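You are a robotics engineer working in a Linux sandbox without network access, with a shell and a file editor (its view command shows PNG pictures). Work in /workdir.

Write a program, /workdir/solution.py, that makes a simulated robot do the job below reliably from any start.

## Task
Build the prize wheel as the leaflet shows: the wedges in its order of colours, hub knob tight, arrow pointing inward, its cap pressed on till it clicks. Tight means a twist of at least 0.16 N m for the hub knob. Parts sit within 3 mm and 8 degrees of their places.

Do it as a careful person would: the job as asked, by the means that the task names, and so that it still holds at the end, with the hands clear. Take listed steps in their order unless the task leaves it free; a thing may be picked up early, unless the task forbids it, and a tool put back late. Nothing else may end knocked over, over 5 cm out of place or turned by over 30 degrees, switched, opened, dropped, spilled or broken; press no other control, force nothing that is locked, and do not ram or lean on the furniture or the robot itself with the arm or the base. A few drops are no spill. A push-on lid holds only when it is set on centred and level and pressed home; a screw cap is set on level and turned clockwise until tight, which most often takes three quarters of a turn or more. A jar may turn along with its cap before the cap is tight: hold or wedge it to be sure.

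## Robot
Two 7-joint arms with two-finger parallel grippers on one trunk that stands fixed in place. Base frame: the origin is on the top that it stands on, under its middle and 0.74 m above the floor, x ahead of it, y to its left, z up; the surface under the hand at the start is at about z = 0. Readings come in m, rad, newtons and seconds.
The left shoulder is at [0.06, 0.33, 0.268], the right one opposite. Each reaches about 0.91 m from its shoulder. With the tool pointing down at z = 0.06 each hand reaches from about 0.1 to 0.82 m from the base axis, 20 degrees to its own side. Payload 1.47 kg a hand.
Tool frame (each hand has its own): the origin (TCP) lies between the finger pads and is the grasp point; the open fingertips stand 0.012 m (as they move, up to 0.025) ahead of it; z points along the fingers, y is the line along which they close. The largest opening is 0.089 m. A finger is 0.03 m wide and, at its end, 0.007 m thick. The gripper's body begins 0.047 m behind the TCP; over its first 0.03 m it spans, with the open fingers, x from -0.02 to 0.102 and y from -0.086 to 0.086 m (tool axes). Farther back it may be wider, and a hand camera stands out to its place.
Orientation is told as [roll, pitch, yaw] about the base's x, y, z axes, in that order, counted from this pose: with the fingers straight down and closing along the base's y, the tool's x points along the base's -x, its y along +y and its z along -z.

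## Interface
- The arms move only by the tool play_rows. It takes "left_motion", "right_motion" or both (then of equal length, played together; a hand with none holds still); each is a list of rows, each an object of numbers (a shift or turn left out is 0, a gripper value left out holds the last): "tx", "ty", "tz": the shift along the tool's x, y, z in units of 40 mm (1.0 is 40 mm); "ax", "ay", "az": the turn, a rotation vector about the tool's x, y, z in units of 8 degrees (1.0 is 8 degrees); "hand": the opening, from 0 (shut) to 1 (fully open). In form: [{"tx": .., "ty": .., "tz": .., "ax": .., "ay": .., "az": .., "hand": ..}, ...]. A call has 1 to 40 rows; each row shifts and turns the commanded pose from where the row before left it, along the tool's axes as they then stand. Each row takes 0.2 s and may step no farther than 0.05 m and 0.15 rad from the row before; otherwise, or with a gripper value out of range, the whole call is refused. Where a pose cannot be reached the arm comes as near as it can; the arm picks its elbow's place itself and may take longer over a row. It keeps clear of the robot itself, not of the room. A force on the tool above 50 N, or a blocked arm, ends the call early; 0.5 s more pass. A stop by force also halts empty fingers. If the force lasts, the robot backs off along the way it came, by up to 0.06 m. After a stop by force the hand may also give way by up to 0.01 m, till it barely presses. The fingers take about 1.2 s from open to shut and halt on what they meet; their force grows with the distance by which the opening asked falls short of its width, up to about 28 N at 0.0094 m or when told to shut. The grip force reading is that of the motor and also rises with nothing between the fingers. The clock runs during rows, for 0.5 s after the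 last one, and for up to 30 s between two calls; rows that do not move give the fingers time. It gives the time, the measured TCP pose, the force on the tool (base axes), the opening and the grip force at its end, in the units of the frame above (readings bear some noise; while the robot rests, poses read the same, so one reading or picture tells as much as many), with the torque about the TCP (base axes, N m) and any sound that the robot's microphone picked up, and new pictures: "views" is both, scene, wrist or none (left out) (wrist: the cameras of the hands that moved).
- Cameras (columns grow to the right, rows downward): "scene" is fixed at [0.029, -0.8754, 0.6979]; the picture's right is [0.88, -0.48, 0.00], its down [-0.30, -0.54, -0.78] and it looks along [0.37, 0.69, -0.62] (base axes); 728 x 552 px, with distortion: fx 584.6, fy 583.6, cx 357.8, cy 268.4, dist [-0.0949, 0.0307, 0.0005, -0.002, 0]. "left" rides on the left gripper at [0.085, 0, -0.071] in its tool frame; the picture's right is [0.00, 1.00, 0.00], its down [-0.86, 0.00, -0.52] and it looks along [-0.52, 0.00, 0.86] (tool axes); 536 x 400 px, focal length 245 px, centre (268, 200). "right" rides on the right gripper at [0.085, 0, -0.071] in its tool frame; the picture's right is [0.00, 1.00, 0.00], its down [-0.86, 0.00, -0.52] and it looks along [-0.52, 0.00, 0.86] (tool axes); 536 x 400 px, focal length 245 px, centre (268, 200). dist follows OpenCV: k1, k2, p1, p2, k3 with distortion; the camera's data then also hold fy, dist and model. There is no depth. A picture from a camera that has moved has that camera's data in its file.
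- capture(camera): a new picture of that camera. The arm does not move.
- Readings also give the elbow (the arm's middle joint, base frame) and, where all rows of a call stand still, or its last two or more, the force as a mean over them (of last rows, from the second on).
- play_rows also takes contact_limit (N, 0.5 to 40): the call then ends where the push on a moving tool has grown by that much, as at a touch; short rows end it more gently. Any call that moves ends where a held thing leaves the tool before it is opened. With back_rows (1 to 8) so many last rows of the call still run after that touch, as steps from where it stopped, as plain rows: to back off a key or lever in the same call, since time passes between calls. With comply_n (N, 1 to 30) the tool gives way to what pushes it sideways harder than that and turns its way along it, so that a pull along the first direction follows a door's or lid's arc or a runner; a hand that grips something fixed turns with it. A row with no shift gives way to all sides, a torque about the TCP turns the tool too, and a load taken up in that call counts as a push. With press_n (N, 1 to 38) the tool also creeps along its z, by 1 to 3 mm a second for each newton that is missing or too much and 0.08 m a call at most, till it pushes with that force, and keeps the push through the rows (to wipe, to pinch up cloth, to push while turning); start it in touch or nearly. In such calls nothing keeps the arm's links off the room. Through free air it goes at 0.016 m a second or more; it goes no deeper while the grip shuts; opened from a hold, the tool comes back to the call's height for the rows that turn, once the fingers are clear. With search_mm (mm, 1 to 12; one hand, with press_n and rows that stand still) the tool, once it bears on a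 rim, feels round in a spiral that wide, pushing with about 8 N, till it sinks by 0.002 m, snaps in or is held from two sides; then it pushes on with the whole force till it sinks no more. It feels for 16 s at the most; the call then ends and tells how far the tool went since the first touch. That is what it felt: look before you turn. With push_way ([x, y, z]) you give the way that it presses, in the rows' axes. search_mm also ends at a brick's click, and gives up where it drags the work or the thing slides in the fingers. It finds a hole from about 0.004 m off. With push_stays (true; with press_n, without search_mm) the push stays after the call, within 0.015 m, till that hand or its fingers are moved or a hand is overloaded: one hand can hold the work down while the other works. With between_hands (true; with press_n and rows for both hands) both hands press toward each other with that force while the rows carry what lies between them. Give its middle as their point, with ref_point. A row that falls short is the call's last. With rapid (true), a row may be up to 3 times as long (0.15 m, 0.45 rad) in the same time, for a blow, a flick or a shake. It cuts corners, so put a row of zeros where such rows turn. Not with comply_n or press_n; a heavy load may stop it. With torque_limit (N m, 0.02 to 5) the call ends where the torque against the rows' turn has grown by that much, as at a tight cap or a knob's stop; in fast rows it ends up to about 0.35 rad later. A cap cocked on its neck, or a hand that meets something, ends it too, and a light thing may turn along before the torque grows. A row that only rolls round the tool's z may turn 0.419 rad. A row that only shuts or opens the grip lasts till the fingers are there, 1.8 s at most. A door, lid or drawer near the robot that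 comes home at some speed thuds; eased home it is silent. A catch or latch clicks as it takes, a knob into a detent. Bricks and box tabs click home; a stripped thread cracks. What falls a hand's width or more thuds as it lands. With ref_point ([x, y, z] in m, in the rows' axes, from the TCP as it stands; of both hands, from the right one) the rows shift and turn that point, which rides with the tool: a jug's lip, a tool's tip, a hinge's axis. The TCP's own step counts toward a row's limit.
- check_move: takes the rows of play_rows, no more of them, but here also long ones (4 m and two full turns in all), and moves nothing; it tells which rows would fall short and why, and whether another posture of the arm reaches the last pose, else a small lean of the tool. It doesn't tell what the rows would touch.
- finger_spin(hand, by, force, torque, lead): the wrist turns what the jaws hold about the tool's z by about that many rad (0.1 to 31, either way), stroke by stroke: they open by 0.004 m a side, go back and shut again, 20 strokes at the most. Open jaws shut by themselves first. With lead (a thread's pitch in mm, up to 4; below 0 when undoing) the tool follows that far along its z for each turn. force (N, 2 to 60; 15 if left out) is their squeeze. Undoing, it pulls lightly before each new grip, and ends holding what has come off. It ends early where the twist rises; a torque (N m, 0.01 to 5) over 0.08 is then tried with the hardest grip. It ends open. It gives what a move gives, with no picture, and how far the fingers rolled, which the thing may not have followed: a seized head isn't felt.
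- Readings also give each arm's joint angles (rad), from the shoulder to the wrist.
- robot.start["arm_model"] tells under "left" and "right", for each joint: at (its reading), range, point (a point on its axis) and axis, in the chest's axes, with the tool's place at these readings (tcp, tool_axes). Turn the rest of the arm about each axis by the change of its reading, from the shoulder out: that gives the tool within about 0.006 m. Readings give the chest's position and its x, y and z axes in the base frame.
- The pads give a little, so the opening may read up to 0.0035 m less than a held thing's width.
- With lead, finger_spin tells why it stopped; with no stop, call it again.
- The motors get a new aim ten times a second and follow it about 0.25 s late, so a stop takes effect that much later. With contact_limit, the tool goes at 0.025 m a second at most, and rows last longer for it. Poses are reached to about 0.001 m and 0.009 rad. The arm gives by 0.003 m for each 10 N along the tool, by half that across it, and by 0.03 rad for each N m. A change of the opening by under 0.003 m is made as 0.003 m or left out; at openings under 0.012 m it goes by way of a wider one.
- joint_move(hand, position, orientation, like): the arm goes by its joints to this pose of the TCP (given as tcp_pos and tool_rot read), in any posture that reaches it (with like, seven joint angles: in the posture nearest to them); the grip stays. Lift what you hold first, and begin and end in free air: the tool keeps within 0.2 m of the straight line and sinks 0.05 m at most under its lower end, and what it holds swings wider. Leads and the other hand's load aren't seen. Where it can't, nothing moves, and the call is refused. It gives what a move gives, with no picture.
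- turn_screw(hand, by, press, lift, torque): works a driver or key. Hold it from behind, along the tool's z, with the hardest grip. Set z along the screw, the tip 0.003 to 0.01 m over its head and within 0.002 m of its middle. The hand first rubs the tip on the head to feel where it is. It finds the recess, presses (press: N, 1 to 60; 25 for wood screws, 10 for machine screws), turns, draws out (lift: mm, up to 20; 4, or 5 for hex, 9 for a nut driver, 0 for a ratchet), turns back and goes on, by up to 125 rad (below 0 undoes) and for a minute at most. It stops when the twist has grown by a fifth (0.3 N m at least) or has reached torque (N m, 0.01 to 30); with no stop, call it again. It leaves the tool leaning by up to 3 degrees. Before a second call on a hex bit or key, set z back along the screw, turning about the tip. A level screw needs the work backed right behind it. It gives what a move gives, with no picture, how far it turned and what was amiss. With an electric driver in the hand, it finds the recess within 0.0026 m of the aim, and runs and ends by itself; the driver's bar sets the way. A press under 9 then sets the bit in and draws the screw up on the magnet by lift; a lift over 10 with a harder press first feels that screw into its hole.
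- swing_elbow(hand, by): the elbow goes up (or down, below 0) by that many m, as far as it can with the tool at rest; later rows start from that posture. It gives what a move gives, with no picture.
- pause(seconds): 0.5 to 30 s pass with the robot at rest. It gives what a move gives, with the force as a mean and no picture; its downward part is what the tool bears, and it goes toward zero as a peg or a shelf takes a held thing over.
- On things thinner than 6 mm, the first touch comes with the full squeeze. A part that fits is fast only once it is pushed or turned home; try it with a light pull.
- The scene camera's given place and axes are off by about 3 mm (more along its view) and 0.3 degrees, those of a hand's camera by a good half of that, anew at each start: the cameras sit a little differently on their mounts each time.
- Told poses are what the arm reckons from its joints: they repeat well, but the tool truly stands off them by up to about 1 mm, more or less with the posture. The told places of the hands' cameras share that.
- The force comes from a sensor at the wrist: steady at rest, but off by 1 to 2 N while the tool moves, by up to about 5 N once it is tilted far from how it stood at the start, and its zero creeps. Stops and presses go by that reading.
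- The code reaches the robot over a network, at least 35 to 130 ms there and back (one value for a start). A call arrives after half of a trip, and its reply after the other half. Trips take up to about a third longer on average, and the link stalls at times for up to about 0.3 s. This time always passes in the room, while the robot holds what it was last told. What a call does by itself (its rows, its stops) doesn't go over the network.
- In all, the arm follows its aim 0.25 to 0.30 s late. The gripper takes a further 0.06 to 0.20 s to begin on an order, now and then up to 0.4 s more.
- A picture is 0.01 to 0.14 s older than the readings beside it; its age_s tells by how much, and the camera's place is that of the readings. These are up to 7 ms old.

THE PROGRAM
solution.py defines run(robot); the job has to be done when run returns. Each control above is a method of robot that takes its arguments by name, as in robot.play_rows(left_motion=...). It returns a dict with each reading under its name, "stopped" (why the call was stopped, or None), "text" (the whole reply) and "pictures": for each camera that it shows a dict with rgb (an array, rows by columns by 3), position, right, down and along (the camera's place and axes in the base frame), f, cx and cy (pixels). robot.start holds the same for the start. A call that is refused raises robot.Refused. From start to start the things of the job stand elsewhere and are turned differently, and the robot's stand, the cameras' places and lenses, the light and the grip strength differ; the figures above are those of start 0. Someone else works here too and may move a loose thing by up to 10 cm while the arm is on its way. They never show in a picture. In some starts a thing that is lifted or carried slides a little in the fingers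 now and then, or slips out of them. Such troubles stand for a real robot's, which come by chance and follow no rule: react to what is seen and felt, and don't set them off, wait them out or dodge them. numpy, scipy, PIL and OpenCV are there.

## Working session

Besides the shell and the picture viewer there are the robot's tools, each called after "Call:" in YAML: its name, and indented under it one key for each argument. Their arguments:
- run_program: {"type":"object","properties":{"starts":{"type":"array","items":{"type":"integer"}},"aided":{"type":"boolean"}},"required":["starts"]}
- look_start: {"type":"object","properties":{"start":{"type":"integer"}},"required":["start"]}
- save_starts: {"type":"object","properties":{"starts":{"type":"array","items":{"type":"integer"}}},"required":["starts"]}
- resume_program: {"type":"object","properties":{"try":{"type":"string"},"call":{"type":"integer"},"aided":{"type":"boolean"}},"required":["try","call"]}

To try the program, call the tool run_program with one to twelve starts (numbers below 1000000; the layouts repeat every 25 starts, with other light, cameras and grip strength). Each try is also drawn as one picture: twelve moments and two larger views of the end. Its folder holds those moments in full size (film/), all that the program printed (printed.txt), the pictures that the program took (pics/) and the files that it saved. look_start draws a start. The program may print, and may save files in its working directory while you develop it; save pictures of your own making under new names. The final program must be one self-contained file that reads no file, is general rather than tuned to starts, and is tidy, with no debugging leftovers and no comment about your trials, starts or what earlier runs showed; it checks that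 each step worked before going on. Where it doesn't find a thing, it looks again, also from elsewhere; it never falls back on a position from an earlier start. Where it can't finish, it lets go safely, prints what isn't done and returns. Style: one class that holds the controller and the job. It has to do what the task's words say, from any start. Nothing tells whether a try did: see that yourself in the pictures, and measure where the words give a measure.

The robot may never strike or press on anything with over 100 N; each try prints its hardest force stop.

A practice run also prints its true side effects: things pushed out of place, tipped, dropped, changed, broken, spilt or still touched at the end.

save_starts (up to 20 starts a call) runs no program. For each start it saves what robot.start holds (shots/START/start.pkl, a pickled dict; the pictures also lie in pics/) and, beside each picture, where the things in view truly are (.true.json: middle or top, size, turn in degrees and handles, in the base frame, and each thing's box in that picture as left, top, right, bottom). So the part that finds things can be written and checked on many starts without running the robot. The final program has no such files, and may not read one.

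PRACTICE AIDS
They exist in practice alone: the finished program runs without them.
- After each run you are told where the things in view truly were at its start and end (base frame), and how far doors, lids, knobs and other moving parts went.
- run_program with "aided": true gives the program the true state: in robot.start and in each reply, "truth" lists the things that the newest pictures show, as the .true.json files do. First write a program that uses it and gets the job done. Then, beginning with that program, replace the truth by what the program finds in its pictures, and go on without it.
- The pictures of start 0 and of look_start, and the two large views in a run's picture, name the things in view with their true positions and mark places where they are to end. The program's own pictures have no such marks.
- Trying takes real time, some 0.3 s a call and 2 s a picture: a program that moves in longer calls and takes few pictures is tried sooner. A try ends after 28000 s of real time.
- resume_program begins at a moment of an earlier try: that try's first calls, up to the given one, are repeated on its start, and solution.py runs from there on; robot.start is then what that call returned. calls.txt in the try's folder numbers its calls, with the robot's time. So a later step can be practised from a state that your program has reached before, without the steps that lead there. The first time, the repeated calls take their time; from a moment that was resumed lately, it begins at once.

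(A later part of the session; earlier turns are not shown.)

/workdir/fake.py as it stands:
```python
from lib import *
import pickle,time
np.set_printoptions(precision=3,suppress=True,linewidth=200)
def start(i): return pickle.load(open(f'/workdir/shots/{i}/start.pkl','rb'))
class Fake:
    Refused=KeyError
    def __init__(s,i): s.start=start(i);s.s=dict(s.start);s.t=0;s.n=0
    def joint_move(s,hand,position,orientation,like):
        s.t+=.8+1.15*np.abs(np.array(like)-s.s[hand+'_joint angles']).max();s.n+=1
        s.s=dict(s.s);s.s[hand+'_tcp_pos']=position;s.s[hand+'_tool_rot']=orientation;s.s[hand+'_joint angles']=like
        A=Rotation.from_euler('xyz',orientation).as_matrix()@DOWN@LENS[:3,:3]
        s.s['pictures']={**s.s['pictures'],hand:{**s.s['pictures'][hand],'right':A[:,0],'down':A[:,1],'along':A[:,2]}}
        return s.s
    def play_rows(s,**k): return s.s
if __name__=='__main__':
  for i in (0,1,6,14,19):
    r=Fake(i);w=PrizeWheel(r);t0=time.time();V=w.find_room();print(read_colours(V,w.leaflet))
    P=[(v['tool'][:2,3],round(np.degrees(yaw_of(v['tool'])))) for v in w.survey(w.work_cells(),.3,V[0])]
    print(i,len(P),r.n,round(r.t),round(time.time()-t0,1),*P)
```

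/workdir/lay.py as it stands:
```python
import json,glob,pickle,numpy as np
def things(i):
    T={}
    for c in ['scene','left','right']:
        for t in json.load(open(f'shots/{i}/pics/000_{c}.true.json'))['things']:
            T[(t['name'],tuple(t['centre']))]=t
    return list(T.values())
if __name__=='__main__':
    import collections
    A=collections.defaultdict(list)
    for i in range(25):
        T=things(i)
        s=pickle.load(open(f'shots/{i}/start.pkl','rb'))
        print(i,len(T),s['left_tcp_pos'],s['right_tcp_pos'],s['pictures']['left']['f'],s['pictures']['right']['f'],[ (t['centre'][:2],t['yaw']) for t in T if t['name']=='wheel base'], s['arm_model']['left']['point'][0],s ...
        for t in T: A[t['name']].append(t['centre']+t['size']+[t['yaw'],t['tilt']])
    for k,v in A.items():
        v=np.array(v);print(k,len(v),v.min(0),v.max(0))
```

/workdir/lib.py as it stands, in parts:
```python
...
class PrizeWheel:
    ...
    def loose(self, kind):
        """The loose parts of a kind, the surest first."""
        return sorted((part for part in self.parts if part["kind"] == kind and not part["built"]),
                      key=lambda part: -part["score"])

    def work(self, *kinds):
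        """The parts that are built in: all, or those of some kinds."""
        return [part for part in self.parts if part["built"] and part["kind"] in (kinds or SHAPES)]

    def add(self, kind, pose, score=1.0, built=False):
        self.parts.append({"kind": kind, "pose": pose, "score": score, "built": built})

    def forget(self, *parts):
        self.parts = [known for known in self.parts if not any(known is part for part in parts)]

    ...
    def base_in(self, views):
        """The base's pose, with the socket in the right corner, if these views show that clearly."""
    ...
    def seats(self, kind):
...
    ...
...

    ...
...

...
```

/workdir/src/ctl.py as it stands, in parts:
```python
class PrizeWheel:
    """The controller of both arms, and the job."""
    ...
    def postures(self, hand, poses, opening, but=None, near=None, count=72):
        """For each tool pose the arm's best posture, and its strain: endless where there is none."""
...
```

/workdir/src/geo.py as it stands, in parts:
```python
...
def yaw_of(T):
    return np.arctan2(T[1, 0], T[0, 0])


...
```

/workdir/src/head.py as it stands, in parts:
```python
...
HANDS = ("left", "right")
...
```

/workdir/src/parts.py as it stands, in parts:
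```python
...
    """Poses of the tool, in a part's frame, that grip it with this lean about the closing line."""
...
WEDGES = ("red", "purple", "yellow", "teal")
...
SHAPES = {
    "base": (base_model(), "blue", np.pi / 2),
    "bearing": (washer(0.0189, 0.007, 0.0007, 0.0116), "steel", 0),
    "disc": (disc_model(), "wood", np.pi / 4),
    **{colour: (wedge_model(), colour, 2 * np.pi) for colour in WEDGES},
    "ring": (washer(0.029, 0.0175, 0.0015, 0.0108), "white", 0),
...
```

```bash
        while (colours := read_colours(views, self.leaflet)) is None:
            views.append(next(further, None))
            if views[-1] is None:
                raise RuntimeError("the leaflet's colours cannot be read")
        self.colours = colours
        base = self.find_base(apply(self.leaflet, [-0.28, 0, 0]), views)
        print("stock", len(views), self.colours, [(p["kind"], p["pose"][:2, 3].round(3).tolist(), round(float(p["score"]), 2)) for p in self.parts])  #D
        self.forget(*self.loose("base"))
        self.add("base", base, built=True)

    def find(self, kind, near):
        """A loose part of this kind; if none is known, it is looked for near a place and then everywhere."""
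        cells = self.work_cells()
        close = cells[norm(cells[:, :2] - near[:2], axis=1) < 0.13]
        further = chain(self.survey(close, 0.25), self.survey(cells, 0.3), self.survey(cells, 0.18))
        while not any(part["score"] > SURE for part in self.loose(kind)):
            view = next(further, None)
            if view is None:
                break
            self.note(view)
            print("   looked for", kind, [round(p["score"], 2) for p in self.loose(kind)])  #D
            dev_lost(self, kind)  #D
        if not self.loose(kind):
            raise RuntimeError(f"the {kind} is not to be found")
        return self.loose(kind)[0]

    # The wheel as far as it is built

    def work_model(self, parts, T):
        """All that is built as one model in frame T; only these parts keep their edges, the rest just hide them."""
        solids = [(part, *solid) for part in self.work()
                  for solid in placed(SHAPES[part["kind"]][0], inv(T) @ part["pose"])]
        model = []
        for part, edges, corners in solids:
            top = (corners if len(corners) else edges)[:, 2].max()
            edges = edges if any(part is wanted for wanted in parts) else edges[:0]
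            for another, _, around in solids:
                if another is not part and len(around):
                    edges = edges[~encloses(around, edges[:, :3], 0.0002)]
            model.append((top, edges, corners))
        return [solid[1:] for solid in sorted(model, key=lambda solid: solid[0])]

    def shift(self, parts, change):
        for part in parts:
            part["pose"] = change @ part["pose"]

    def sight(self, anchor, view):
        """Fit the base, the wheel or the post to a view, with what sits on it; gives the support."""
        old, wheel = self.work(anchor)[0]["pose"], self.work("disc", *WEDGES, "ring", "spacer", "knob")
        parts = wheel if anchor == "disc" else self.work(anchor)
        model, T = self.work_model(parts, old), frame([*old[:2, 3], SEATS[anchor][1] if anchor in SEATS else 0], yaw_of(old))
        if anchor == "post":
            self.sight("base", view)
            old, T = self.work("post")[0]["pose"], self.seats("post")[0]
            T, support = refine(model, T, [view], [0.0006, 0.0006, 0.0002, 0.001, 0.001, 0.02], (3, 2, 2))
        else:
            turns = np.linspace(-0.39, 0.39, 65) if anchor == "disc" else np.linspace(-0.03, 0.03, 7)
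            T = search(model, T, [view], 0.003, turns)
            T, support = refine(model, T, [view], [0.002, 0.002, 0.0004, 0.001, 0.001, 0.02], (3, 2, 2))
        print("   sight", anchor, round(support, 2), vec(inv(old) @ T), round(T[2, 3] * 1e3, 1))  #D
        show(view, model, T, anchor)  #D
        if support > FAIR:
            self.shift(self.work("post", "arrow", "cap") if anchor == "post" else parts, T @ inv(old))
            if anchor == "base":
                self.shift(self.work("bearing", "post", "arrow", "cap"), T @ inv(old))
            if anchor == "disc":
                self.count_pockets(view)
            others = {"base": wheel, "disc": self.work("base", "bearing", "post", "arrow", "cap")}.get(anchor)
            if others:
                self.shift(others, frame([*(T - others[0]["pose"])[:2, 3], 0]))
        return support

    def count_pockets(self, view):
        """Should the wheel have spun by whole pockets, tell by how many from the colours of its wedges."""
        disc = self.work("disc")[0]["pose"]
        spins = [disc @ frame(yaw=k * np.pi / 4) @ inv(disc) for k in range(8)]
        spots = [(x, y * (PEG_RADIUS + x), 0.008) for x in (-0.045, -0.03, -0.015) for y in (-0.25, 0.25)]
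        votes = 0.7 * np.eye(8)[0]
        for part in self.work(*WEDGES):
            mask = colour_mask(view, part["kind"])
            votes += [sample(mask, project(view, apply(spin @ part["pose"], spots))).mean() for spin in spins]
        if votes.argmax(): print("   SPUN", votes)  #D
        self.shift(self.work("disc", *WEDGES), spins[int(votes.argmax())])

    def refind_work(self):
        """Look for the base anew, and take what is built on it along."""
        old = self.work("base")[0]["pose"]
        self.shift(self.work(), self.find_base(old[:3, 3], []) @ inv(old))

    def seats(self, kind):
        """The poses in which the next part of a kind would sit right."""
        anchor, level, _, _ = SEATS[kind]
        T = self.work(anchor)[0]["pose"] @ frame([0, 0, level - (SEATS[anchor][1] if anchor in SEATS else 0)])
        if kind in WEDGES:
            return np.array([T @ frame(yaw=-len(self.work(*WEDGES)) * np.pi / 4) @ frame([PEG_RADIUS, 0, 0])])
        T = T @ SOCKET if kind == "post" else T @ frame(yaw=0.75 * np.pi) if kind == "disc" else T
        return np.array([T @ frame(yaw=yaw) for yaw in np.arange(0, 6.28, SHAPES[kind][2] or np.pi / 8)])

    # Planning how a part gets there

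    def efforts(self, hand, poses, opening, lift, but=None):
        """The strain of coming down on each of these tool poses from a height, and the postures up there."""
        distinct, back = np.unique(poses.reshape(-1, 16).round(5) + 0.0, axis=0, return_inverse=True)
        low = distinct.reshape(-1, 4, 4)
        q, costs = self.postures(hand, np.vstack([low, raised(low, lift)]), opening, but, count=48)
        back = back.reshape(poses.shape[:-2])
        return costs.reshape(2, -1).max(0)[back], q[len(low):][back]

    def grips(self, part, leans):
        """Yield the ways to grip a loose part with these leans: hand, grasps, their strains, postures above."""
        for hand in HANDS:
            for lean in leans:
                poses = grasps(part["kind"], lean)
                costs, q = self.efforts(hand, part["pose"] @ poses, GRIPS[part["kind"]][0] + 0.022, 0.05, part)
                usable = ranked(costs)
                if len(usable):
                    costs += 8 * lean ** 2 + 2 * abs(lean) + 0.1 * np.abs(q - self.joints(hand)).max(1)
                    yield hand, poses[usable], costs[usable], q[usable]

    def seating(self, hand, kind, poses, but=None):
        """For grasps of a part: the least strain of seating it, counting a poor view and the push after it."""
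        seats, width = self.seats(kind), GRIPS[kind][0]
        costs = self.efforts(hand, seats[None] @ poses[:, None], width + 0.01, 0.04, but)[0].min(1)
        leaning = poses[:, 2, 2] > -0.999
        if kind in WEDGES:
            aside = np.abs(np.arctan2(poses[:, 0, 1], poses[:, 1, 1]))
            costs += np.where(aside < 1.2, 1.5 * aside ** 2, np.inf)
        elif leaning.any():
            costs[leaning] += np.inf if kind == "knob" else self.seating(hand, kind, grasps(kind, 0), but).min()
        return np.where(poses[:, 2, 2] < -0.9, costs, np.inf)

    def free_spots(self, kind, but=None):
        """Poses on the table where a part could be laid down, with room for the fingers."""
        size = norm(corners_of(SHAPES[kind][0])[:, :2], axis=1).max()
        cells = self.work_cells()
        local = apply(inv(self.leaflet), cells)
        cells = cells[(np.abs(local[:, 1]) < 0.56 - size) & (local[:, 0] > -0.5 + size) & (cells[:, 0] > 0.08 + size)]
        balls = np.c_[cells[:, :2], np.full((len(cells), 2), [0.004, max(size + 0.012, 0.055)])][:, None]
        free = gap_to_solids(balls, self.solids(but) + self.fixtures("left") + self.fixtures("right")) > 0
        return np.array([frame(cell) for cell in cells[free]]).reshape(-1, 4, 4)

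    def stopovers(self, kind, but=None):
        """Free poses on the table, and the strain of taking a part from there to its seat."""
        spots, upright = self.free_spots(kind, but), grasps(kind, 0)
        poses = (spots[:, None] @ np.array([frame(yaw=k * np.pi / 4) for k in range(8)])).reshape(-1, 4, 4)
        costs = np.full(len(poses), 20.0)
        for hand in HANDS if len(poses) else ():
            onward = self.seating(hand, kind, upright, but)
            lifting = self.efforts(hand, poses @ upright[onward.argmin()], GRIPS[kind][0] + 0.022, 0.08, but)[0]
            costs = np.minimum(costs, lifting + onward.min() + norm(poses[:, :2, 3] - self.seats(kind)[0, :2, 3], axis=1))
        return poses, costs

    def plans(self, part):
        """Ways to take up a part, the easiest first: cost, hand, grasp, and whether it can then be seated."""
        kind, found, stops = part["kind"], [], None
        for leans in ((0,), (-0.2, 0.2, -0.4, 0.35), (-0.6, -0.8)):
            options = list(self.grips(part, leans))
            for hand, poses, costs, _ in options:
                costs = costs + self.seating(hand, kind, poses, part)
                found += [(costs[k], hand, poses[k], True) for k in ranked(costs)[:3]]
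            for hand, poses, costs, _ in sorted(options, key=lambda option: option[2].min()):
                for k in ranked(costs)[:2]:
                    if costs[k] + STOPOVER < min([plan[0] for plan in found] + [np.inf]):
                        spots, onward = stops = stops or self.stopovers(kind, part)
                        if len(spots):
                            there = self.efforts(hand, spots @ poses[k], GRIPS[kind][0] + 0.012, 0.08, part)[0]
                            found.append((costs[k] + STOPOVER + (there + onward).min(), hand, poses[k], False))
            found = sorted((plan for plan in found if np.isfinite(plan[0])), key=lambda plan: plan[0])
            if found and found[0][0] < 2:
                break
        return found

    def approach(self, hand, goal, lifts, opening, but=None):
        """Travel to a place straight above a tool pose, as high as the first lift that works."""
        low, cost = self.postures(hand, goal[None], opening, but, count=180)
        for lift in lifts if np.isfinite(cost[0]) else ():
            high, cost = self.postures(hand, raised(goal, lift)[None], self.opening(hand), near=low[0], count=180)
            if np.isfinite(cost[0]) and self.travel(hand, high[0], low[0]):
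                return True
            if self.held[hand] and not self.holding(hand):
                break
        return False

    # Handling a part

    def holding(self, hand):
        """Whether the fingers still hold their part."""
        if self.held[hand] and "left the tool" in (self.state["stopped"] or ""):
            self.play(hand, [{}] * 5)
        if self.held[hand] and self.opening(hand) < 0.005:
            print("   LOST", self.held[hand]["kind"], vec(self.tool(hand)), self.sounds)  #D
            self.last_seen, self.held[hand] = self.tool(hand)[:3, 3], None
            self.rise(hand, 0.04, step=0.01)
            self.grip(hand, WIDEST)
        return self.held[hand] is not None

    def load(self, hand):
        """The pose of the part in a hand."""
        return self.tool(hand) @ self.held[hand]["pose"]

    def pick(self, part, hand, grasp):
        """From above a part: find it again, grip it and lift it. Tells whether the hand has it."""
        kind, (width, height, _) = part["kind"], GRIPS[part["kind"]]
        model, _, period = SHAPES[kind]
        first, start = self.look(hand), self.tool(hand)
        T, support = recognise(kind, part["pose"], first)
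        print("   seen", round(support, 2), vec(inv(part["pose"]) @ T))  #D
        show(first, model, T, "seen " + kind)  #D
        self.last_seen = part["pose"][:3, 3]
        if support < 0.55:
            self.forget(part)
            self.note(without(first, self.screens(hand, first)))
            return False
        part["pose"] = T
        over = corners_of(model)[:, 2].max() - height + 0.01
        self.move(hand, raised(T @ grasp, over), 0.02, min(width + 0.024, WIDEST))
        stopped = self.move(hand, T @ grasp, 0.005, contact_limit=5, views="wrist")
        second = self.view(hand)
        spread = [0.003, 0.003, 0.0003, FIXED, FIXED, 0.05 if period else FIXED]
        T = refine(model, T, [first, second], spread, (6, 4, 3, 2))[0]
        support = refine(model, T, [second], [FIXED] * 6, (2,))[1]
        print("   at grasp", round(support, 2), vec(T), vec(inv(T @ grasp) @ self.tool(hand)), stopped[:50])  #D
        if not stopped and support > FAIR:
            self.settle(hand, T @ grasp, 0.0008)
            self.grip(hand, 0)
            if abs(self.opening(hand) - width) < 0.003:
                pose = inv(self.tool(hand)) @ T
                pose[1, 3] = 0
                self.held[hand] = {"kind": kind, "pose": pose}
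                self.forget(part)
                self.rise(hand, (start - self.tool(hand))[2, 3], step=0.02)
                return self.holding(hand)
            print("   WIDTH", self.opening(hand))  #D
            self.grip(hand, min(width + 0.024, WIDEST))
        self.move(hand, start, 0.02)
        self.grip(hand, WIDEST)
        return False

    def in_hand(self, hand, view):
        """Measure where the part sits in the fingers; gives the view without it."""
        held = self.held[hand]
        model, _, period = SHAPES[held["kind"]]
        before = view["tool"] @ held["pose"]
        spread = [0.002, 0.002, 0.0003, 0.003, 0.003, 0.03 if period else FIXED]
        T, support = refine(model, before, [view], spread, (5, 3, 2, 2))
        free, more = refine(model, before, [view], [0.004, 0.004, 0.004, 0.1, 0.1, 0.1 if period else FIXED], (10, 7, 5, 3, 2, 2))
        print("   in hand", round(support, 2), vec(inv(before) @ T), round(more, 2), vec(inv(before) @ free), self.opening(hand))  #D
        T = free if more > support + 0.15 else T
        show(view, model, T, held["kind"])  #D
        held["pose"] = inv(view["tool"]) @ T
        return without(view, silhouette(model, T, view))

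    def carry(self, hand, poses, costs, height):
        """Take the held part to a height above the easiest of these poses; tells which one that is."""
        goals, opening = poses @ inv(self.held[hand]["pose"]), self.opening(hand) + 0.01
        lift = height - poses[0, 2, 3]
        strains, q = self.efforts(hand, goals, opening, lift)
        costs = costs + strains + 0.15 * np.abs(q - self.joints(hand)).max(1)
        for k in ranked(costs)[:6]:
            arrived = self.approach(hand, goals[k], (lift, lift + 0.04), opening)
            if not self.holding(hand):
                return None
            if arrived:
                return k
        return None

    def release(self, hand):
        kind, self.held[hand] = self.held[hand]["kind"], None
        self.grip(hand, GRIPS[kind][0] + 0.012)

    def withdraw(self, hand):
        """Rise from a part that was let go, open the hand, and look."""
        rows = self.rows(hand, raised(self.tool(hand), max(0.045, 0.14 - self.tool(hand)[2, 3])), 0.015)
        self.play(hand, rows + [{"hand": 1.0}, {}, {}, {}], views="wrist")
        return self.view(hand)

    def put_down(self, hand):
        """Lay the held part on a free spot from which it is easily taken to its seat."""
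        kind = self.held[hand]["kind"]
        spots, costs = self.stopovers(kind)
        for _ in range(3):
            k = self.carry(hand, spots, costs, CARRY_HEIGHT) if len(spots) else None
            if k is None:
                break
            self.in_hand(hand, self.look(hand))
            goal = spots[k] @ inv(self.held[hand]["pose"])
            self.move(hand, raised(goal, 0.035), 0.015)
            self.move(hand, raised(goal, 0.005), 0.005, contact_limit=5) or self.move(hand, raised(goal, -0.006), 0.0015, contact_limit=3)
            if not self.holding(hand):
                return
            print("   put down", vec(self.load(hand)))  #D
            if self.load(hand)[2, 3] < 0.005:
                self.add(kind, frame([*self.load(hand)[:2, 3], 0], yaw_of(self.load(hand))))
                self.release(hand)
                self.withdraw(hand)
                return
            self.rise(hand, CARRY_HEIGHT, step=0.015)
            costs[norm(spots[:, :2, 3] - spots[k, :2, 3], axis=1) < 0.1] = np.inf
        if self.holding(hand):
            raise RuntimeError(f"there is no place to lay the {kind} down")

    def insert(self, hand, way):
        """From above its seat, lower the held part in; gives how high it then stands, if it went in."""
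        kind = self.held[hand]["kind"]
        anchor, level, mouth, clear = SEATS[kind]
        hover = clear - level + 0.003

        def goal(height):
            return raised(self.seats(kind)[way], height) @ inv(self.held[hand]["pose"])

        def standing():
            return (self.load(hand) - self.seats(kind)[way])[2, 3]

        view = self.in_hand(hand, self.look(hand))
        if kind != "disc" and self.sight(anchor, view) < FAIR:
            return None
        self.move(hand, goal(hover + 0.008), 0.015)
        self.move(hand, goal(hover), 0.004, contact_limit=5, views="wrist")
        for attempt, probe in enumerate(PROBES):
            if not self.holding(hand):
                return None
            if attempt < 2:
                view = self.in_hand(hand, self.view(hand))
                if kind != "disc":
                    self.sight(anchor, view)
            aside = frame([*(self.tool(hand)[:2, :2] @ probe), 0])
            self.settle(hand, aside @ goal(min(standing(), hover)))
            self.rise(hand, -standing() - 0.004, step=0.002, contact_limit=3 if kind in WEDGES else 5)
            if not self.holding(hand):
                return None
            print("   lower", attempt, vec(inv(self.seats(kind)[way]) @ self.load(hand)), self.state[hand + "_force"], self.state[hand + "_torque"], (self.state["stopped"] or "FREE")[:16])  #D
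            if kind == "knob" and self.catch_thread(hand):
                return standing()
            if kind not in WEDGES + ("knob",) and 0.0015 < standing() < mouth - level + 0.001:
                self.rise(hand, -standing() - 0.004, step=0.002, contact_limit=11)
                if not self.holding(hand):
                    return None
                print("   firmly", vec(inv(self.seats(kind)[way]) @ self.load(hand)), self.state[hand + "_force"], self.sounds)  #D
            if kind != "knob" and standing() < mouth - level - (0.0015 if kind == "bearing" else 0.0035):
                return standing()
            self.rise(hand, 0.003 if attempt else hover - standing(), step=0.004, views="none" if attempt else "wrist")
        return None

    def catch_thread(self, hand):
        """Start the knob on its stud, and tell by a light pull whether the thread has caught."""
        room = self.state[hand + " joints allow a turn about the tool's z of"]
        self.play(hand, [{}] * 2 + [{"az": 2.0}] * int(min(max(room) - 0.2, 3.2) / np.radians(16)), press_n=4, torque_limit=0.15)
        if not self.holding(hand):
            return False
        print("   turned", room, vec(self.load(hand)), self.state[hand + "_force"], self.state["stopped"])  #D
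        self.rise(hand, 0.002)
        slack = self.state[hand + "_force"][2]
        caught = "force" in self.rise(hand, 0.006, step=0.001, contact_limit=3)
        print("   pulled", caught, slack, vec(self.load(hand)), self.state[hand + "_force"], self.state["stopped"])  #D
        return caught

    def tighten(self, hand):
        """Screw the knob down till it takes the torque."""
        for _ in range(5):
            self.state = self.robot.finger_spin(hand=hand, by=25, force=25, torque=KNOB_TORQUE, lead=1.25)
            print("   spin", self.state["t"], vec(self.load(hand)), self.opening(hand), words(self.state))  #D
            if "rose to the torque" in (self.state["stopped"] or ""):
                return True
        return False

    def push_home(self, hand, kind, seat, standing):
        """Push a part down with the fingertips; gives how high it stands afterwards."""
        opening, top = PUSHES[kind]
        yaw = np.arctan2(-self.tool(hand)[0, 1], self.tool(hand)[1, 1])
        home = frame(seat[:3, 3] + (top + fingertip(opening)) * Z, yaw) @ frame(axes=DOWN)
        self.rise(hand, top - GRIPS[kind][1] + 0.01, step=0.01)
        self.grip(hand, opening)
        self.move(hand, raised(home, standing + 0.006), 0.005, contact_limit=5)
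        for _ in range(8):
            goal = raised(home, max((self.tool(hand) - home)[2, 3] - 0.03, -0.025))
            limit = float(np.clip(HARDEST_PUSH - self.state[hand + "_force"][2], 3, HARDEST_PUSH))
            stopped = self.move(hand, goal, 0.004, contact_limit=limit)
            print("   push", ((self.tool(hand) - home)[:3, 3] * 1e3).round(1), self.state[hand + "_force"], stopped[30:60], self.sounds)  #D
            if "force" in stopped:
                break
        return (self.tool(hand) - home)[2, 3]

    def wedge_lies(self, seat, view):
        """Where a wedge that was let go lies, and whether that is flat in its pocket."""
        wedge, anchor = self.parts[-1], self.work("disc")[0]["pose"]
        self.sight("disc", view)
        seat = self.work("disc")[0]["pose"] @ inv(anchor) @ seat
        model = self.work_model([wedge], seat)
        T, support = refine(model, seat, [view], [0.002, 0.002, 0.002, 0.04, 0.04, 0.03], (4, 3, 2, 2))
        print("   result", round(support, 2), vec(inv(seat) @ T))  #D
        show(view, model, T, "result")  #D
        return T, True

    def seat(self, hand):
        """Take the held part to its seat and leave it there; tells whether it sits right."""
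        kind = self.held[hand]["kind"]
        way = self.carry(hand, self.seats(kind), 0, max(CARRY_HEIGHT, SEATS[kind][3] + 0.02))
        self.sounds = ""
        standing = None if way is None else self.insert(hand, way)
        if standing is None:
            if way is not None and self.holding(hand):
                self.rise(hand, SEATS[kind][3] + 0.02 - self.load(hand)[2, 3], step=0.01)
            if self.holding(hand):
                dev_stop("not inserted")  #D
                self.put_down(hand)
                self.refind_work()
            return False
        seat = self.seats(kind)[way if kind in ("bearing", "cap") else 0]
        sits = self.tighten(hand) if kind == "knob" else True
        self.release(hand)
        if kind in PUSHES and (standing > 0.0015 or kind == "cap"):
            standing = self.push_home(hand, kind, seat, standing)
            sits = standing < 0.002 and (kind != "cap" or "snap" in self.sounds)
        self.add(kind, seat, built=True)
        view = self.withdraw(hand)
        if kind in WEDGES:
            self.wedge_lies(seat, view)
        else:
            self.sight({"bearing": "base", "post": "post", "arrow": "post", "cap": "post"}.get(kind, "disc"), view)
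        if not sits: dev_stop("does not sit")  #D
        return sits

    # The job

    def fit(self, kind):
        """Fetch a part of this kind and build it in, starting over after each setback."""
        for _ in range(10):
            part = self.find(kind, self.last_seen)
            lift = max(CARRY_HEIGHT - part["pose"][2, 3], 0.05)
            for cost, hand, grasp, direct in self.plans(part)[:8]:
                print(f"t={self.state['t']} c{len(LOG)}", kind, hand, round(cost, 2), "direct" if direct else "RELAY", "lean", round(np.arcsin(grasp[2, 0]), 2), "yaw", round(np.arctan2(grasp[0, 1], grasp[1, 1]), 2))  #D
                if kind == "disc" and direct:
                    self.scout(hand, grasp)
                if self.approach(hand, part["pose"] @ grasp, (lift, 0.07, 0.05), GRIPS[kind][0] + 0.022, part):
                    break
            else:
                raise RuntimeError(f"the {kind} is out of reach")
            if self.pick(part, hand, grasp):
                if not direct:
                    self.put_down(hand)
                elif self.seat(hand):
                    dev_done(self)  #D
                    return
        raise RuntimeError(f"the {kind} could not be fitted")

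    def scout(self, hand, grasp):
        """Sight the axle with the hand that is to bring the disc, which will hide it."""
        goals = self.seats("disc") @ grasp
        for _ in range(2):
            for k in ranked(self.efforts(hand, goals, WIDEST, 0.08)[0])[:4]:
                if self.approach(hand, raised(goals[k], 0.05), (0.03,), WIDEST):
                    if self.sight("base", self.look(hand)) > FAIR:
                        return
                    break
            self.refind_work()
            goals = self.seats("disc") @ grasp

    def build(self):
        if not self.parts:  #D
            self.take_stock()
        self.last_seen = self.work("base")[0]["pose"][:3, 3]
        for kind in ["bearing", "disc", *self.colours, "ring", "spacer", "knob", "post", "arrow", "cap"][len(self.work()) - 1:]:
            self.fit(kind)
EOF
python3 - <<'EOF'
s=open('/workdir/src/kin.py').read()
open('/workdir/src/kin.py','w').write(s)
s=open('/workdir/src/parts.py').read()
s=s.replace('''def leaflet_points(''','''def grasps(kind, lean):
    """Poses of the tool, in a part's frame, that grip it with this lean about the closing line."""
    width, height, period = GRIPS[kind]
    offset = 0.007 * np.clip(lean / 0.2, -1, 1)
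    grasp = (frame([0, 0, height + (0.015 - abs(offset)) * np.sin(abs(lean))], axes=DOWN @ turn(Y, -lean))
             @ frame([-offset, 0, -fingertip(width)]))
    return np.array([frame(yaw=yaw) @ grasp for yaw in np.arange(0, 6.28, period or np.pi / 8)])


def leaflet_points(''')
open('/workdir/src/parts.py','w').write(s)
s=open('/workdir/src/head.py').read()
s=s.replace("import heapq\n","import heapq\nfrom itertools import chain\n").replace("FIXED = 1e-4\n","FIXED = 1e-4\nFAIR, SURE = 0.4, 0.62\nSTOPOVER = 2.0\n")
open('/workdir/src/head.py','w').write(s)
s=open('/workdir/src/leaf.py').read()
s=s.replace("clockwise from its upper left, and how clear they are.","clockwise from its upper left, if they are clear.").replace("best = (0.0, None)\n    for view in views:\n        masks","best = (0.6, None)\n    for view in views:\n        masks").replace("return best[::-1]","return best[1]")
open('/workdir/src/leaf.py','w').write(s)
s=open('/workdir/dev_job.py').read()
s=s.replace("def show(v,model,T,text,hidden=None,px=300):\n    e=visible_edges(model,T,v,hidden)","def show(v,model,T,text,px=300):\n    e=visible_edges(model,T,v)")
s=s.replace("RESUME=None","""def dev_stop(why): raise KeyboardInterrupt(why)
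def dev_done(w): pickle.dump({k:v for k,v in vars(w).items() if k not in ('robot','state','finger_views')},open(f'self{len(LOG)-1+OFFSET}.pkl','wb'))
LOOKS=[0]
def dev_lost(w,kind):
    LOOKS[0]+=1
    if LOOKS[0]>10: dev_stop('lost '+kind)
RESUME=None;OFFSET=0""").replace("except Exception: trace","except BaseException: trace").replace("[-150:]","[-90:]")
open('/workdir/dev_job.py','w').write(s)
EOF
./build.sh dev_job.py && cat > t13.py <<'EOF'
# offline planning check on all layouts
import sys,lib,builtins
from fake import *
lib.LOG=[];lib.vec=lambda T:0;lib.show=lambda *a:0
from ds import tpose
D=pickle.load(open('tmp/ds.pkl','rb'))
for i in map(int,sys.argv[1:]):
    r=Fake(i);w=PrizeWheel(r);w.leaflet,V,tr=D[i];t0=time.time();out=[]
    for k,T in tr:
        if k in SHAPES and not (k not in WEDGES and w.loose(k)): w.add(k,T)
    b=w.loose('base')[0];w.forget(b)
    sys.stdout=open('/dev/null','w');B=w.base_in(V);sys.stdout=sys.__stdout__
    if B is None: B=b['pose']@frame(yaw=np.pi/2);out.append('NOBASE')
    w.add('base',B,built=True)
    for kind in ['bearing','disc',*WEDGES*2,'ring','spacer','knob','post','arrow','cap']:
        txt=kind[:4]
        for rep in range(3):
            if not w.loose(kind): txt+='?';break
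            part=w.loose(kind)[0];lift=max(CARRY_HEIGHT-part['pose'][2,3],.05);P=w.plans(part)
            for n,(cost,hand,grasp,direct) in enumerate(P[:8]):
                if w.approach(hand,part['pose']@grasp,(lift,.07,.05),GRIPS[kind][0]+.022,part): break
            else: txt+=f' UNREACH{len(P)}';w.forget(part);break
            txt+=f" {hand[0]}{cost:.1f}"+(f"/{np.arcsin(grasp[2,0]):.1f}" if abs(grasp[2,0])>.01 else '')+('' if direct else 'R')+'!'*n
            w.forget(part);w.held[hand]={'kind':kind,'pose':inv(grasp)};r.s[hand+'_gripper_width']=GRIPS[kind][0];r.s['stopped']=None;w.state=r.s
            if direct: k=w.carry(hand,w.seats(kind),0,max(CARRY_HEIGHT,SEATS[kind][3]+.02))
            else:
                S,c=w.stopovers(kind);k=w.carry(hand,S,c,CARRY_HEIGHT)
                if k is not None: w.add(kind,S[k])
            w.held[hand]=None;r.s[hand+'_gripper_width']=WIDEST
            if k is None: txt+=' NOCARRY';break
            if direct: break
        w.add(kind,w.seats(kind)[0],built=True);out.append(txt)
    print(i,f'moves {r.n} {r.t:.0f}s cpu {time.time()-t0:.0f}',' | '.join(out),flush=True)
EOF
(python3 t13.py 0 1 2 3 4 5 6 7 8 9 10 11 12 > tmp/p1.txt 2>&1 & python3 t13.py 13 14 15 16 17 18 19 20 21 22 23 24 > tmp/p2.txt 2>&1; wait); cat tmp/p1.txt tmp/p2.txt
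```

```text
0 moves 46 109s cpu 6 bear r2.0 | disc r1.0 | red r1.1 | purp l1.4 | yell l3.0/-0.2 | teal r1.1 | red l1.4 | purp l1.2 | yell r2.1/0.2 | teal l1.2 | ring l2.8/-0.2 | spac r0.3 | knob l2.1 | post l0.0 | arro r0.5 | cap?
1 moves 64 131s cpu 169 bear r5.1/-0.2 | disc r1.5 | red r3.0/-0.2 | purp r4.0/-0.4 | yell l3.9/-0.2 | teal l1.7! | red r1.4 | purp r2.3/0.2 | yell r2.0/0.2 | teal r1.3 | ring r1.6 | spac r0.5 | knob r4.0/-0.2R r0.1 | post l22.1R l22.0R l22.0R | arro r22.1R r22.0R r22.0R | cap r22.1R r22.0R r22.0R
2 moves 47 104s cpu 4 bear r6.5/-0.3 | disc r1.0 | red r1.1 | purp l1.4 | yell l4.1/-0.3 | teal r1.1 | red l1.1 | purp l1.5 | yell r1.1 | teal l1.4 | ring? | spac r0.2 | knob l1.4 | post l0.1 | arro r0.4 | cap r2.0
3 moves 39 95s cpu 4 bear r2.1 | disc r1.0 | red l0.9 | purp l2.2/-0.2 | yell l1.5 | teal r1.2 | red l1.5 | purp l4.9/0.4 | yell l1.2 | teal l1.4 | ring l1.7 | spac l0.3 | knob r0.1 | post r0.1 | arro r0.5 | cap?
4 moves 49 115s cpu 10 bear l2.4 | disc l1.0 | red l6.9/-0.3 | purp l1.5 | yell l1.4 | teal r1.2 | red l1.3 | purp l1.5 | yell r5.8/-0.3R l1.1 | teal l1.3 | ring l1.7 | spac r1.1 | knob l4.3/-0.3R l0.1 | post l0.2 | arro r0.7 | cap?
5 moves 44 109s cpu 5 bear r2.0 | disc r1.0 | red r3.9/-0.2 | purp l2.1/0.2 | yell l1.1 | teal r2.2/0.2 | red l2.0/-0.2 | purp l1.3 | yell r3.5/-0.2 | teal l1.8 | ring l1.8 | spac r5.0/-0.3 | knob r0.1 | post l0.1 | arro r0.5 | cap?
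6 moves 44 103s cpu 6 bear l2.1 | disc l1.0 | red l3.4/0.4 | purp l2.6/0.2 | yell l2.9/-0.2 | teal l1.1 | red l1.1 | purp l1.7 | yell l3.3/0.4 | teal l1.5 | ring l1.2 | spac l2.0/-0.3 | knob r0.1 | post l0.1 | arro r4.8/-0.3 | cap?
7 moves 50 112s cpu 4 bear l3.0 | disc r1.0 | red l1.1 | purp l1.3 | yell l4.2/0.4 | teal r1.2 | red l1.1 | purp r1.7 | yell l1.4 | teal l1.2 | ring r1.0 | spac r0.2 | knob r0.1 | post l0.1 | arro l0.4 | cap?
8 moves 42 91s cpu 5 bear l5.8/-0.3 | disc l0.9 | red l1.2 | purp l1.4 | yell l1.3 | teal l1.2 | red l1.2 | purp l1.2 | yell l3.2/-0.2 | teal l1.4 | ring r3.7/-0.3 | spac r0.2 | knob? | post l0.1 | arro r0.5 | cap r0.9
9 moves 45 105s cpu 4 bear? | disc r1.1 | red l0.9 | purp l2.1/-0.2 | yell l5.0/-0.3 | teal l1.2 | red l1.2 | purp l1.7 | yell r5.2/-0.3 | teal l1.2 | ring r1.0 | spac? | knob r0.1 | post l0.2 | arro r0.8 | cap r8.8/-0.3
10 moves 48 113s cpu 6 bear l5.0 | disc l1.0 | red l0.9 | purp l3.0/-0.2 | yell l1.5 | teal r4.9/-0.3 | red l1.2 | purp l1.6 | yell r1.2 | teal l1.3 | ring r1.1 | spac r0.8 | knob r0.2 | post l0.1 | arro r3.0/-0.3 | cap?
11 moves 46 112s cpu 6 bear r1.9 | disc r1.0 | red r5.2/-0.3 | purp l1.6 | yell l1.5 | teal r1.2 | red l1.2 | purp l5.3/-0.3 | yell r1.9/0.2 | teal l1.6 | ring r1.0 | spac l1.4/-0.2 | knob r0.1 | post l0.3 | arro l4.8 | cap?
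12 moves 41 87s cpu 3 bear? | disc r1.0 | red r1.6 | purp l1.2 | yell r1.2 | teal r1.0 | red l1.3 | purp l1.2 | yell l1.1 | teal l1.2 | ring r4.7/-0.4 | spac r0.2 | knob r0.1 | post r0.1 | arro? | cap r0.9
13 moves 46 94s cpu 10 bear l5.7/-0.3 | disc r1.5 | red l3.1/-0.2 | purp l1.5 | yell l6.1/-0.3 | teal r1.5/0.2 | red l1.1 | purp r1.2 | yell l1.2 | teal l1.3 | ring r1.0 | spac r0.2 | knob r0.2 | post r0.1 | arro UNREACH0 | cap?
14 moves 44 110s cpu 22 bear r2.1 | disc r1.0 | red l0.9 | purp r2.1 | yell r5.4/-0.2 | teal r1.5 | red r1.4 | purp r2.9/0.2 | yell r1.7 | teal l2.0/-0.2!! | ring r1.0 | spac r9.2/0.8R r0.2 | knob r0.1 | post r0.2 | arro r0.8 | cap?
15 moves 43 108s cpu 7 bear l5.1 | disc l1.0 | red l0.9 | purp l1.6 | yell l1.1 | teal l2.5/0.2 | red l1.5 | purp l1.2 | yell r2.4/0.2 | teal l1.3 | ring l1.1 | spac l0.3 | knob r0.1 | post r0.2 | arro r1.6 | cap?
16 moves 46 99s cpu 6 bear r1.9 | disc l1.1 | red l1.4 | purp l1.5 | yell l4.5/-0.3 | teal r1.8 | red? | purp l1.5/-0.2 | yell r1.1 | teal l1.8 | ring l1.1 | spac r0.2 | knob l1.5 | post l0.1 | arro l0.5 | cap r0.9
17 moves 44 113s cpu 8 bear l4.3 | disc r1.1 | red r1.7 | purp l1.3 | yell l4.2/-0.3 | teal l5.3/0.4 | red l1.5 | purp r1.2 | yell l1.1 | teal l1.3 | ring r3.3 | spac l0.3 | knob r3.0 | post r0.1 | arro r0.4 | cap?
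18 moves 48 112s cpu 7 bear l5.9/-0.4 | disc r1.0 | red l2.6/0.2 | purp l1.3 | yell l1.2 | teal r2.0/-0.2 | red l1.3 | purp l1.5 | yell l1.5 | teal l1.3 | ring r1.0 | spac l0.4 | knob l0.3 | post l0.1 | arro r0.5 | cap?
19 moves 41 94s cpu 7 bear r6.7/-0.4 | disc l1.1 | red? | purp l1.4 | yell l1.4 | teal r2.0 | red? | purp r2.4 | yell? | teal l1.5 | ring l4.2/-0.3 | spac r0.3 | knob l0.6 | post l0.0 | arro r0.5 | cap r0.9
20 moves 52 119s cpu 10 bear r1.9 | disc l1.1 | red l2.6/-0.2 | purp l1.5 | yell l5.3/-0.3 | teal r1.8 | red l1.2 | purp l1.8 | yell r4.6/-0.2 | teal l1.4 | ring r1.4 | spac l2.8 | knob r0.1 | post l0.2 | arro l3.1/-0.3 | cap?
21 moves 46 121s cpu 10 bear r2.4 | disc r0.9 | red l1.4 | purp l1.4 | yell l1.5 | teal l2.5/0.2 | red l1.3 | purp l1.1 | yell l5.3/-0.3 | teal l1.6 | ring r1.2 | spac l0.3 | knob l0.1 | post l0.1 | arro l0.7 | cap r3.5/-0.3
22 moves 39 100s cpu 5 bear l1.9 | disc r1.0 | red r1.2 | purp l1.6 | yell l1.7 | teal r1.3 | red l1.5/-0.2 | purp l1.3 | yell l1.3 | teal l1.7 | ring l5.1/-0.4 | spac l0.3 | knob r2.1 | post r0.1 | arro r0.4 | cap?
23 moves 42 96s cpu 11 bear r5.6/-0.3 | disc r1.2 | red r1.0 | purp r1.7 | yell r1.1 | teal r1.2 | red r1.4 | purp l1.1 | yell? | teal l1.4 | ring r1.2 | spac r1.4 | knob r0.3 | post r0.1 | arro r1.6 | cap r0.9
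24 moves 48 124s cpu 9 bear l5.8/-0.4 | disc r1.0 | red l1.2 | purp l1.6 | yell l1.2 | teal r2.0 | red l1.2 | purp l1.8/0.2 | yell r1.1 | teal l1.7 | ring r5.6/-0.3 | spac l0.2 | knob r0.1 | post l0.1 | arro r0.5 | cap?
```

```bash
cd /workdir && wc -l src/*.py && cat > t14.py <<'EOF'
import sys,lib
from fake import *
lib.LOG=[];lib.vec=lambda T:0;lib.show=lambda *a:0
from ds import tpose
D=pickle.load(open('tmp/ds.pkl','rb'))
def setup(i):
    r=Fake(i);w=PrizeWheel(r);w.leaflet,V,tr=D[i]
    for k,T in tr:
        if k in SHAPES and not (k not in WEDGES and w.loose(k)): w.add(k,T)
    b=w.loose('base')[0];w.forget(b);B=w.base_in(V);w.add('base',B,built=True);return w
if __name__=='__main__':
  w=setup(1);S=w.seats('post');print('L1 base',w.work('base')[0]['pose'][:2,3],'socket',S[0,:3,3],'leaflet',w.leaflet[:2,3],yaw_of(w.leaflet))
  for hand in HANDS:
    print(hand,'r',norm(S[0,:2,3]-w.arms[hand]['shoulder'][:2]))
    for lean in (0,.2,.35,-.2,-.4,-.6):
        G=grasps('post',lean);print(' ',lean,w.efforts(hand,S@G[0],.026,.04)[0].round(1),w.postures(hand,S@G[0],.026)[1].round(1))
  w=setup(13);p=w.loose('arrow')[0];print('L13 arrow',p['pose'][:2,3],yaw_of(p['pose']),[(q['kind'],round(norm(q['pose'][:2,3]-p['pose'][:2,3]),3)) for q in w.parts if norm(q['pose'][:2,3]-p['pose'][:2,3])<.17])
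  for hand in HANDS:
    print(hand,'r',norm(p['pose'][:2,3]-w.arms[hand]['shoulder'][:2]),w.arms[hand]['shoulder'])
    for lean in (0,.2,.35,.5,-.2,-.4,-.6,-.8,-1.):
        G=grasps('arrow',lean);print(' ',lean,w.efforts(hand,p['pose']@G,.042,.05,p)[0].round(1),w.postures(hand,p['pose']@G,.042,p,count=180)[1].round(1))
EOF
python3 t14.py
```

```text
  217 src/ctl.py
  207 src/geo.py
   43 src/head.py
  540 src/job.py
  133 src/kin.py
   50 src/leaf.py
  118 src/parts.py
  167 src/see.py
   68 src/survey.py
 1543 total
socket votes [0.08, 0.95, 0.05, 0.14]
L1 base [ 0.283 -0.379] socket [ 0.185 -0.277  0.02 ] leaflet [ 0.534 -0.374] 0.01457449686047818
left r 0.6200939769028112
  0 [inf inf inf inf] [inf inf inf inf]
  0.2 [inf inf inf inf] [inf inf 4.7 inf]
  0.35 [inf inf 2.8 0.5] [inf inf 2.4 0.5]
  -0.2 [inf inf inf inf] [5.7 inf inf inf]
  -0.4 [inf inf inf inf] [inf inf inf inf]
  -0.6 [inf inf inf inf] [inf inf inf inf]
right r 0.13590684518912755
  0 [inf inf inf inf] [inf inf inf inf]
  0.2 [inf inf inf 3.2] [inf inf inf  3.]
  0.35 [inf inf 4.5 0.5] [inf inf 4.3 0.5]
  -0.2 [inf inf inf inf] [inf inf inf inf]
  -0.4 [4.4 2.1 inf inf] [4.4 2.1 inf inf]
  -0.6 [1.9 0.5 inf inf] [1.9 0.5 inf inf]
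socket votes [0.18, 0.15, 0.16, 0.74]
L13 arrow [ 0.142 -0.396] -2.391101075232232 [('bearing', np.float64(0.12)), ('arrow', np.float64(0.0))]
left r 0.7307334482897098 [0.06  0.33  0.268]
  0 [inf inf] [inf inf]
  0.2 [inf inf] [inf inf]
  0.35 [inf inf] [inf inf]
  0.5 [inf inf] [inf inf]
  -0.2 [inf inf] [inf inf]
  -0.4 [inf inf] [inf inf]
  -0.6 [inf inf] [inf inf]
  -0.8 [inf inf] [inf inf]
  -1.0 [inf inf] [inf inf]
right r 0.10507201889665907 [ 0.06  -0.33   0.268]
  0 [inf inf] [inf inf]
  0.2 [inf inf] [inf inf]
  0.35 [inf inf] [inf inf]
  0.5 [inf inf] [inf inf]
  -0.2 [inf inf] [inf inf]
  -0.4 [inf inf] [inf inf]
  -0.6 [inf inf] [inf inf]
  -0.8 [inf inf] [inf inf]
  -1.0 [inf 3.7] [inf 3.6]
```

```bash
cd /workdir && python3 -c "
import cv2,numpy as np
cv2.imwrite('tmp/a.png',np.hstack([cv2.imread(f'shots/{i}/pics/'+sorted(__import__('os').listdir(f'shots/{i}/pics'))[0].split('_')[0]+'_scene.png') for i in (1,13)]))"
```

```text
(no output)
```

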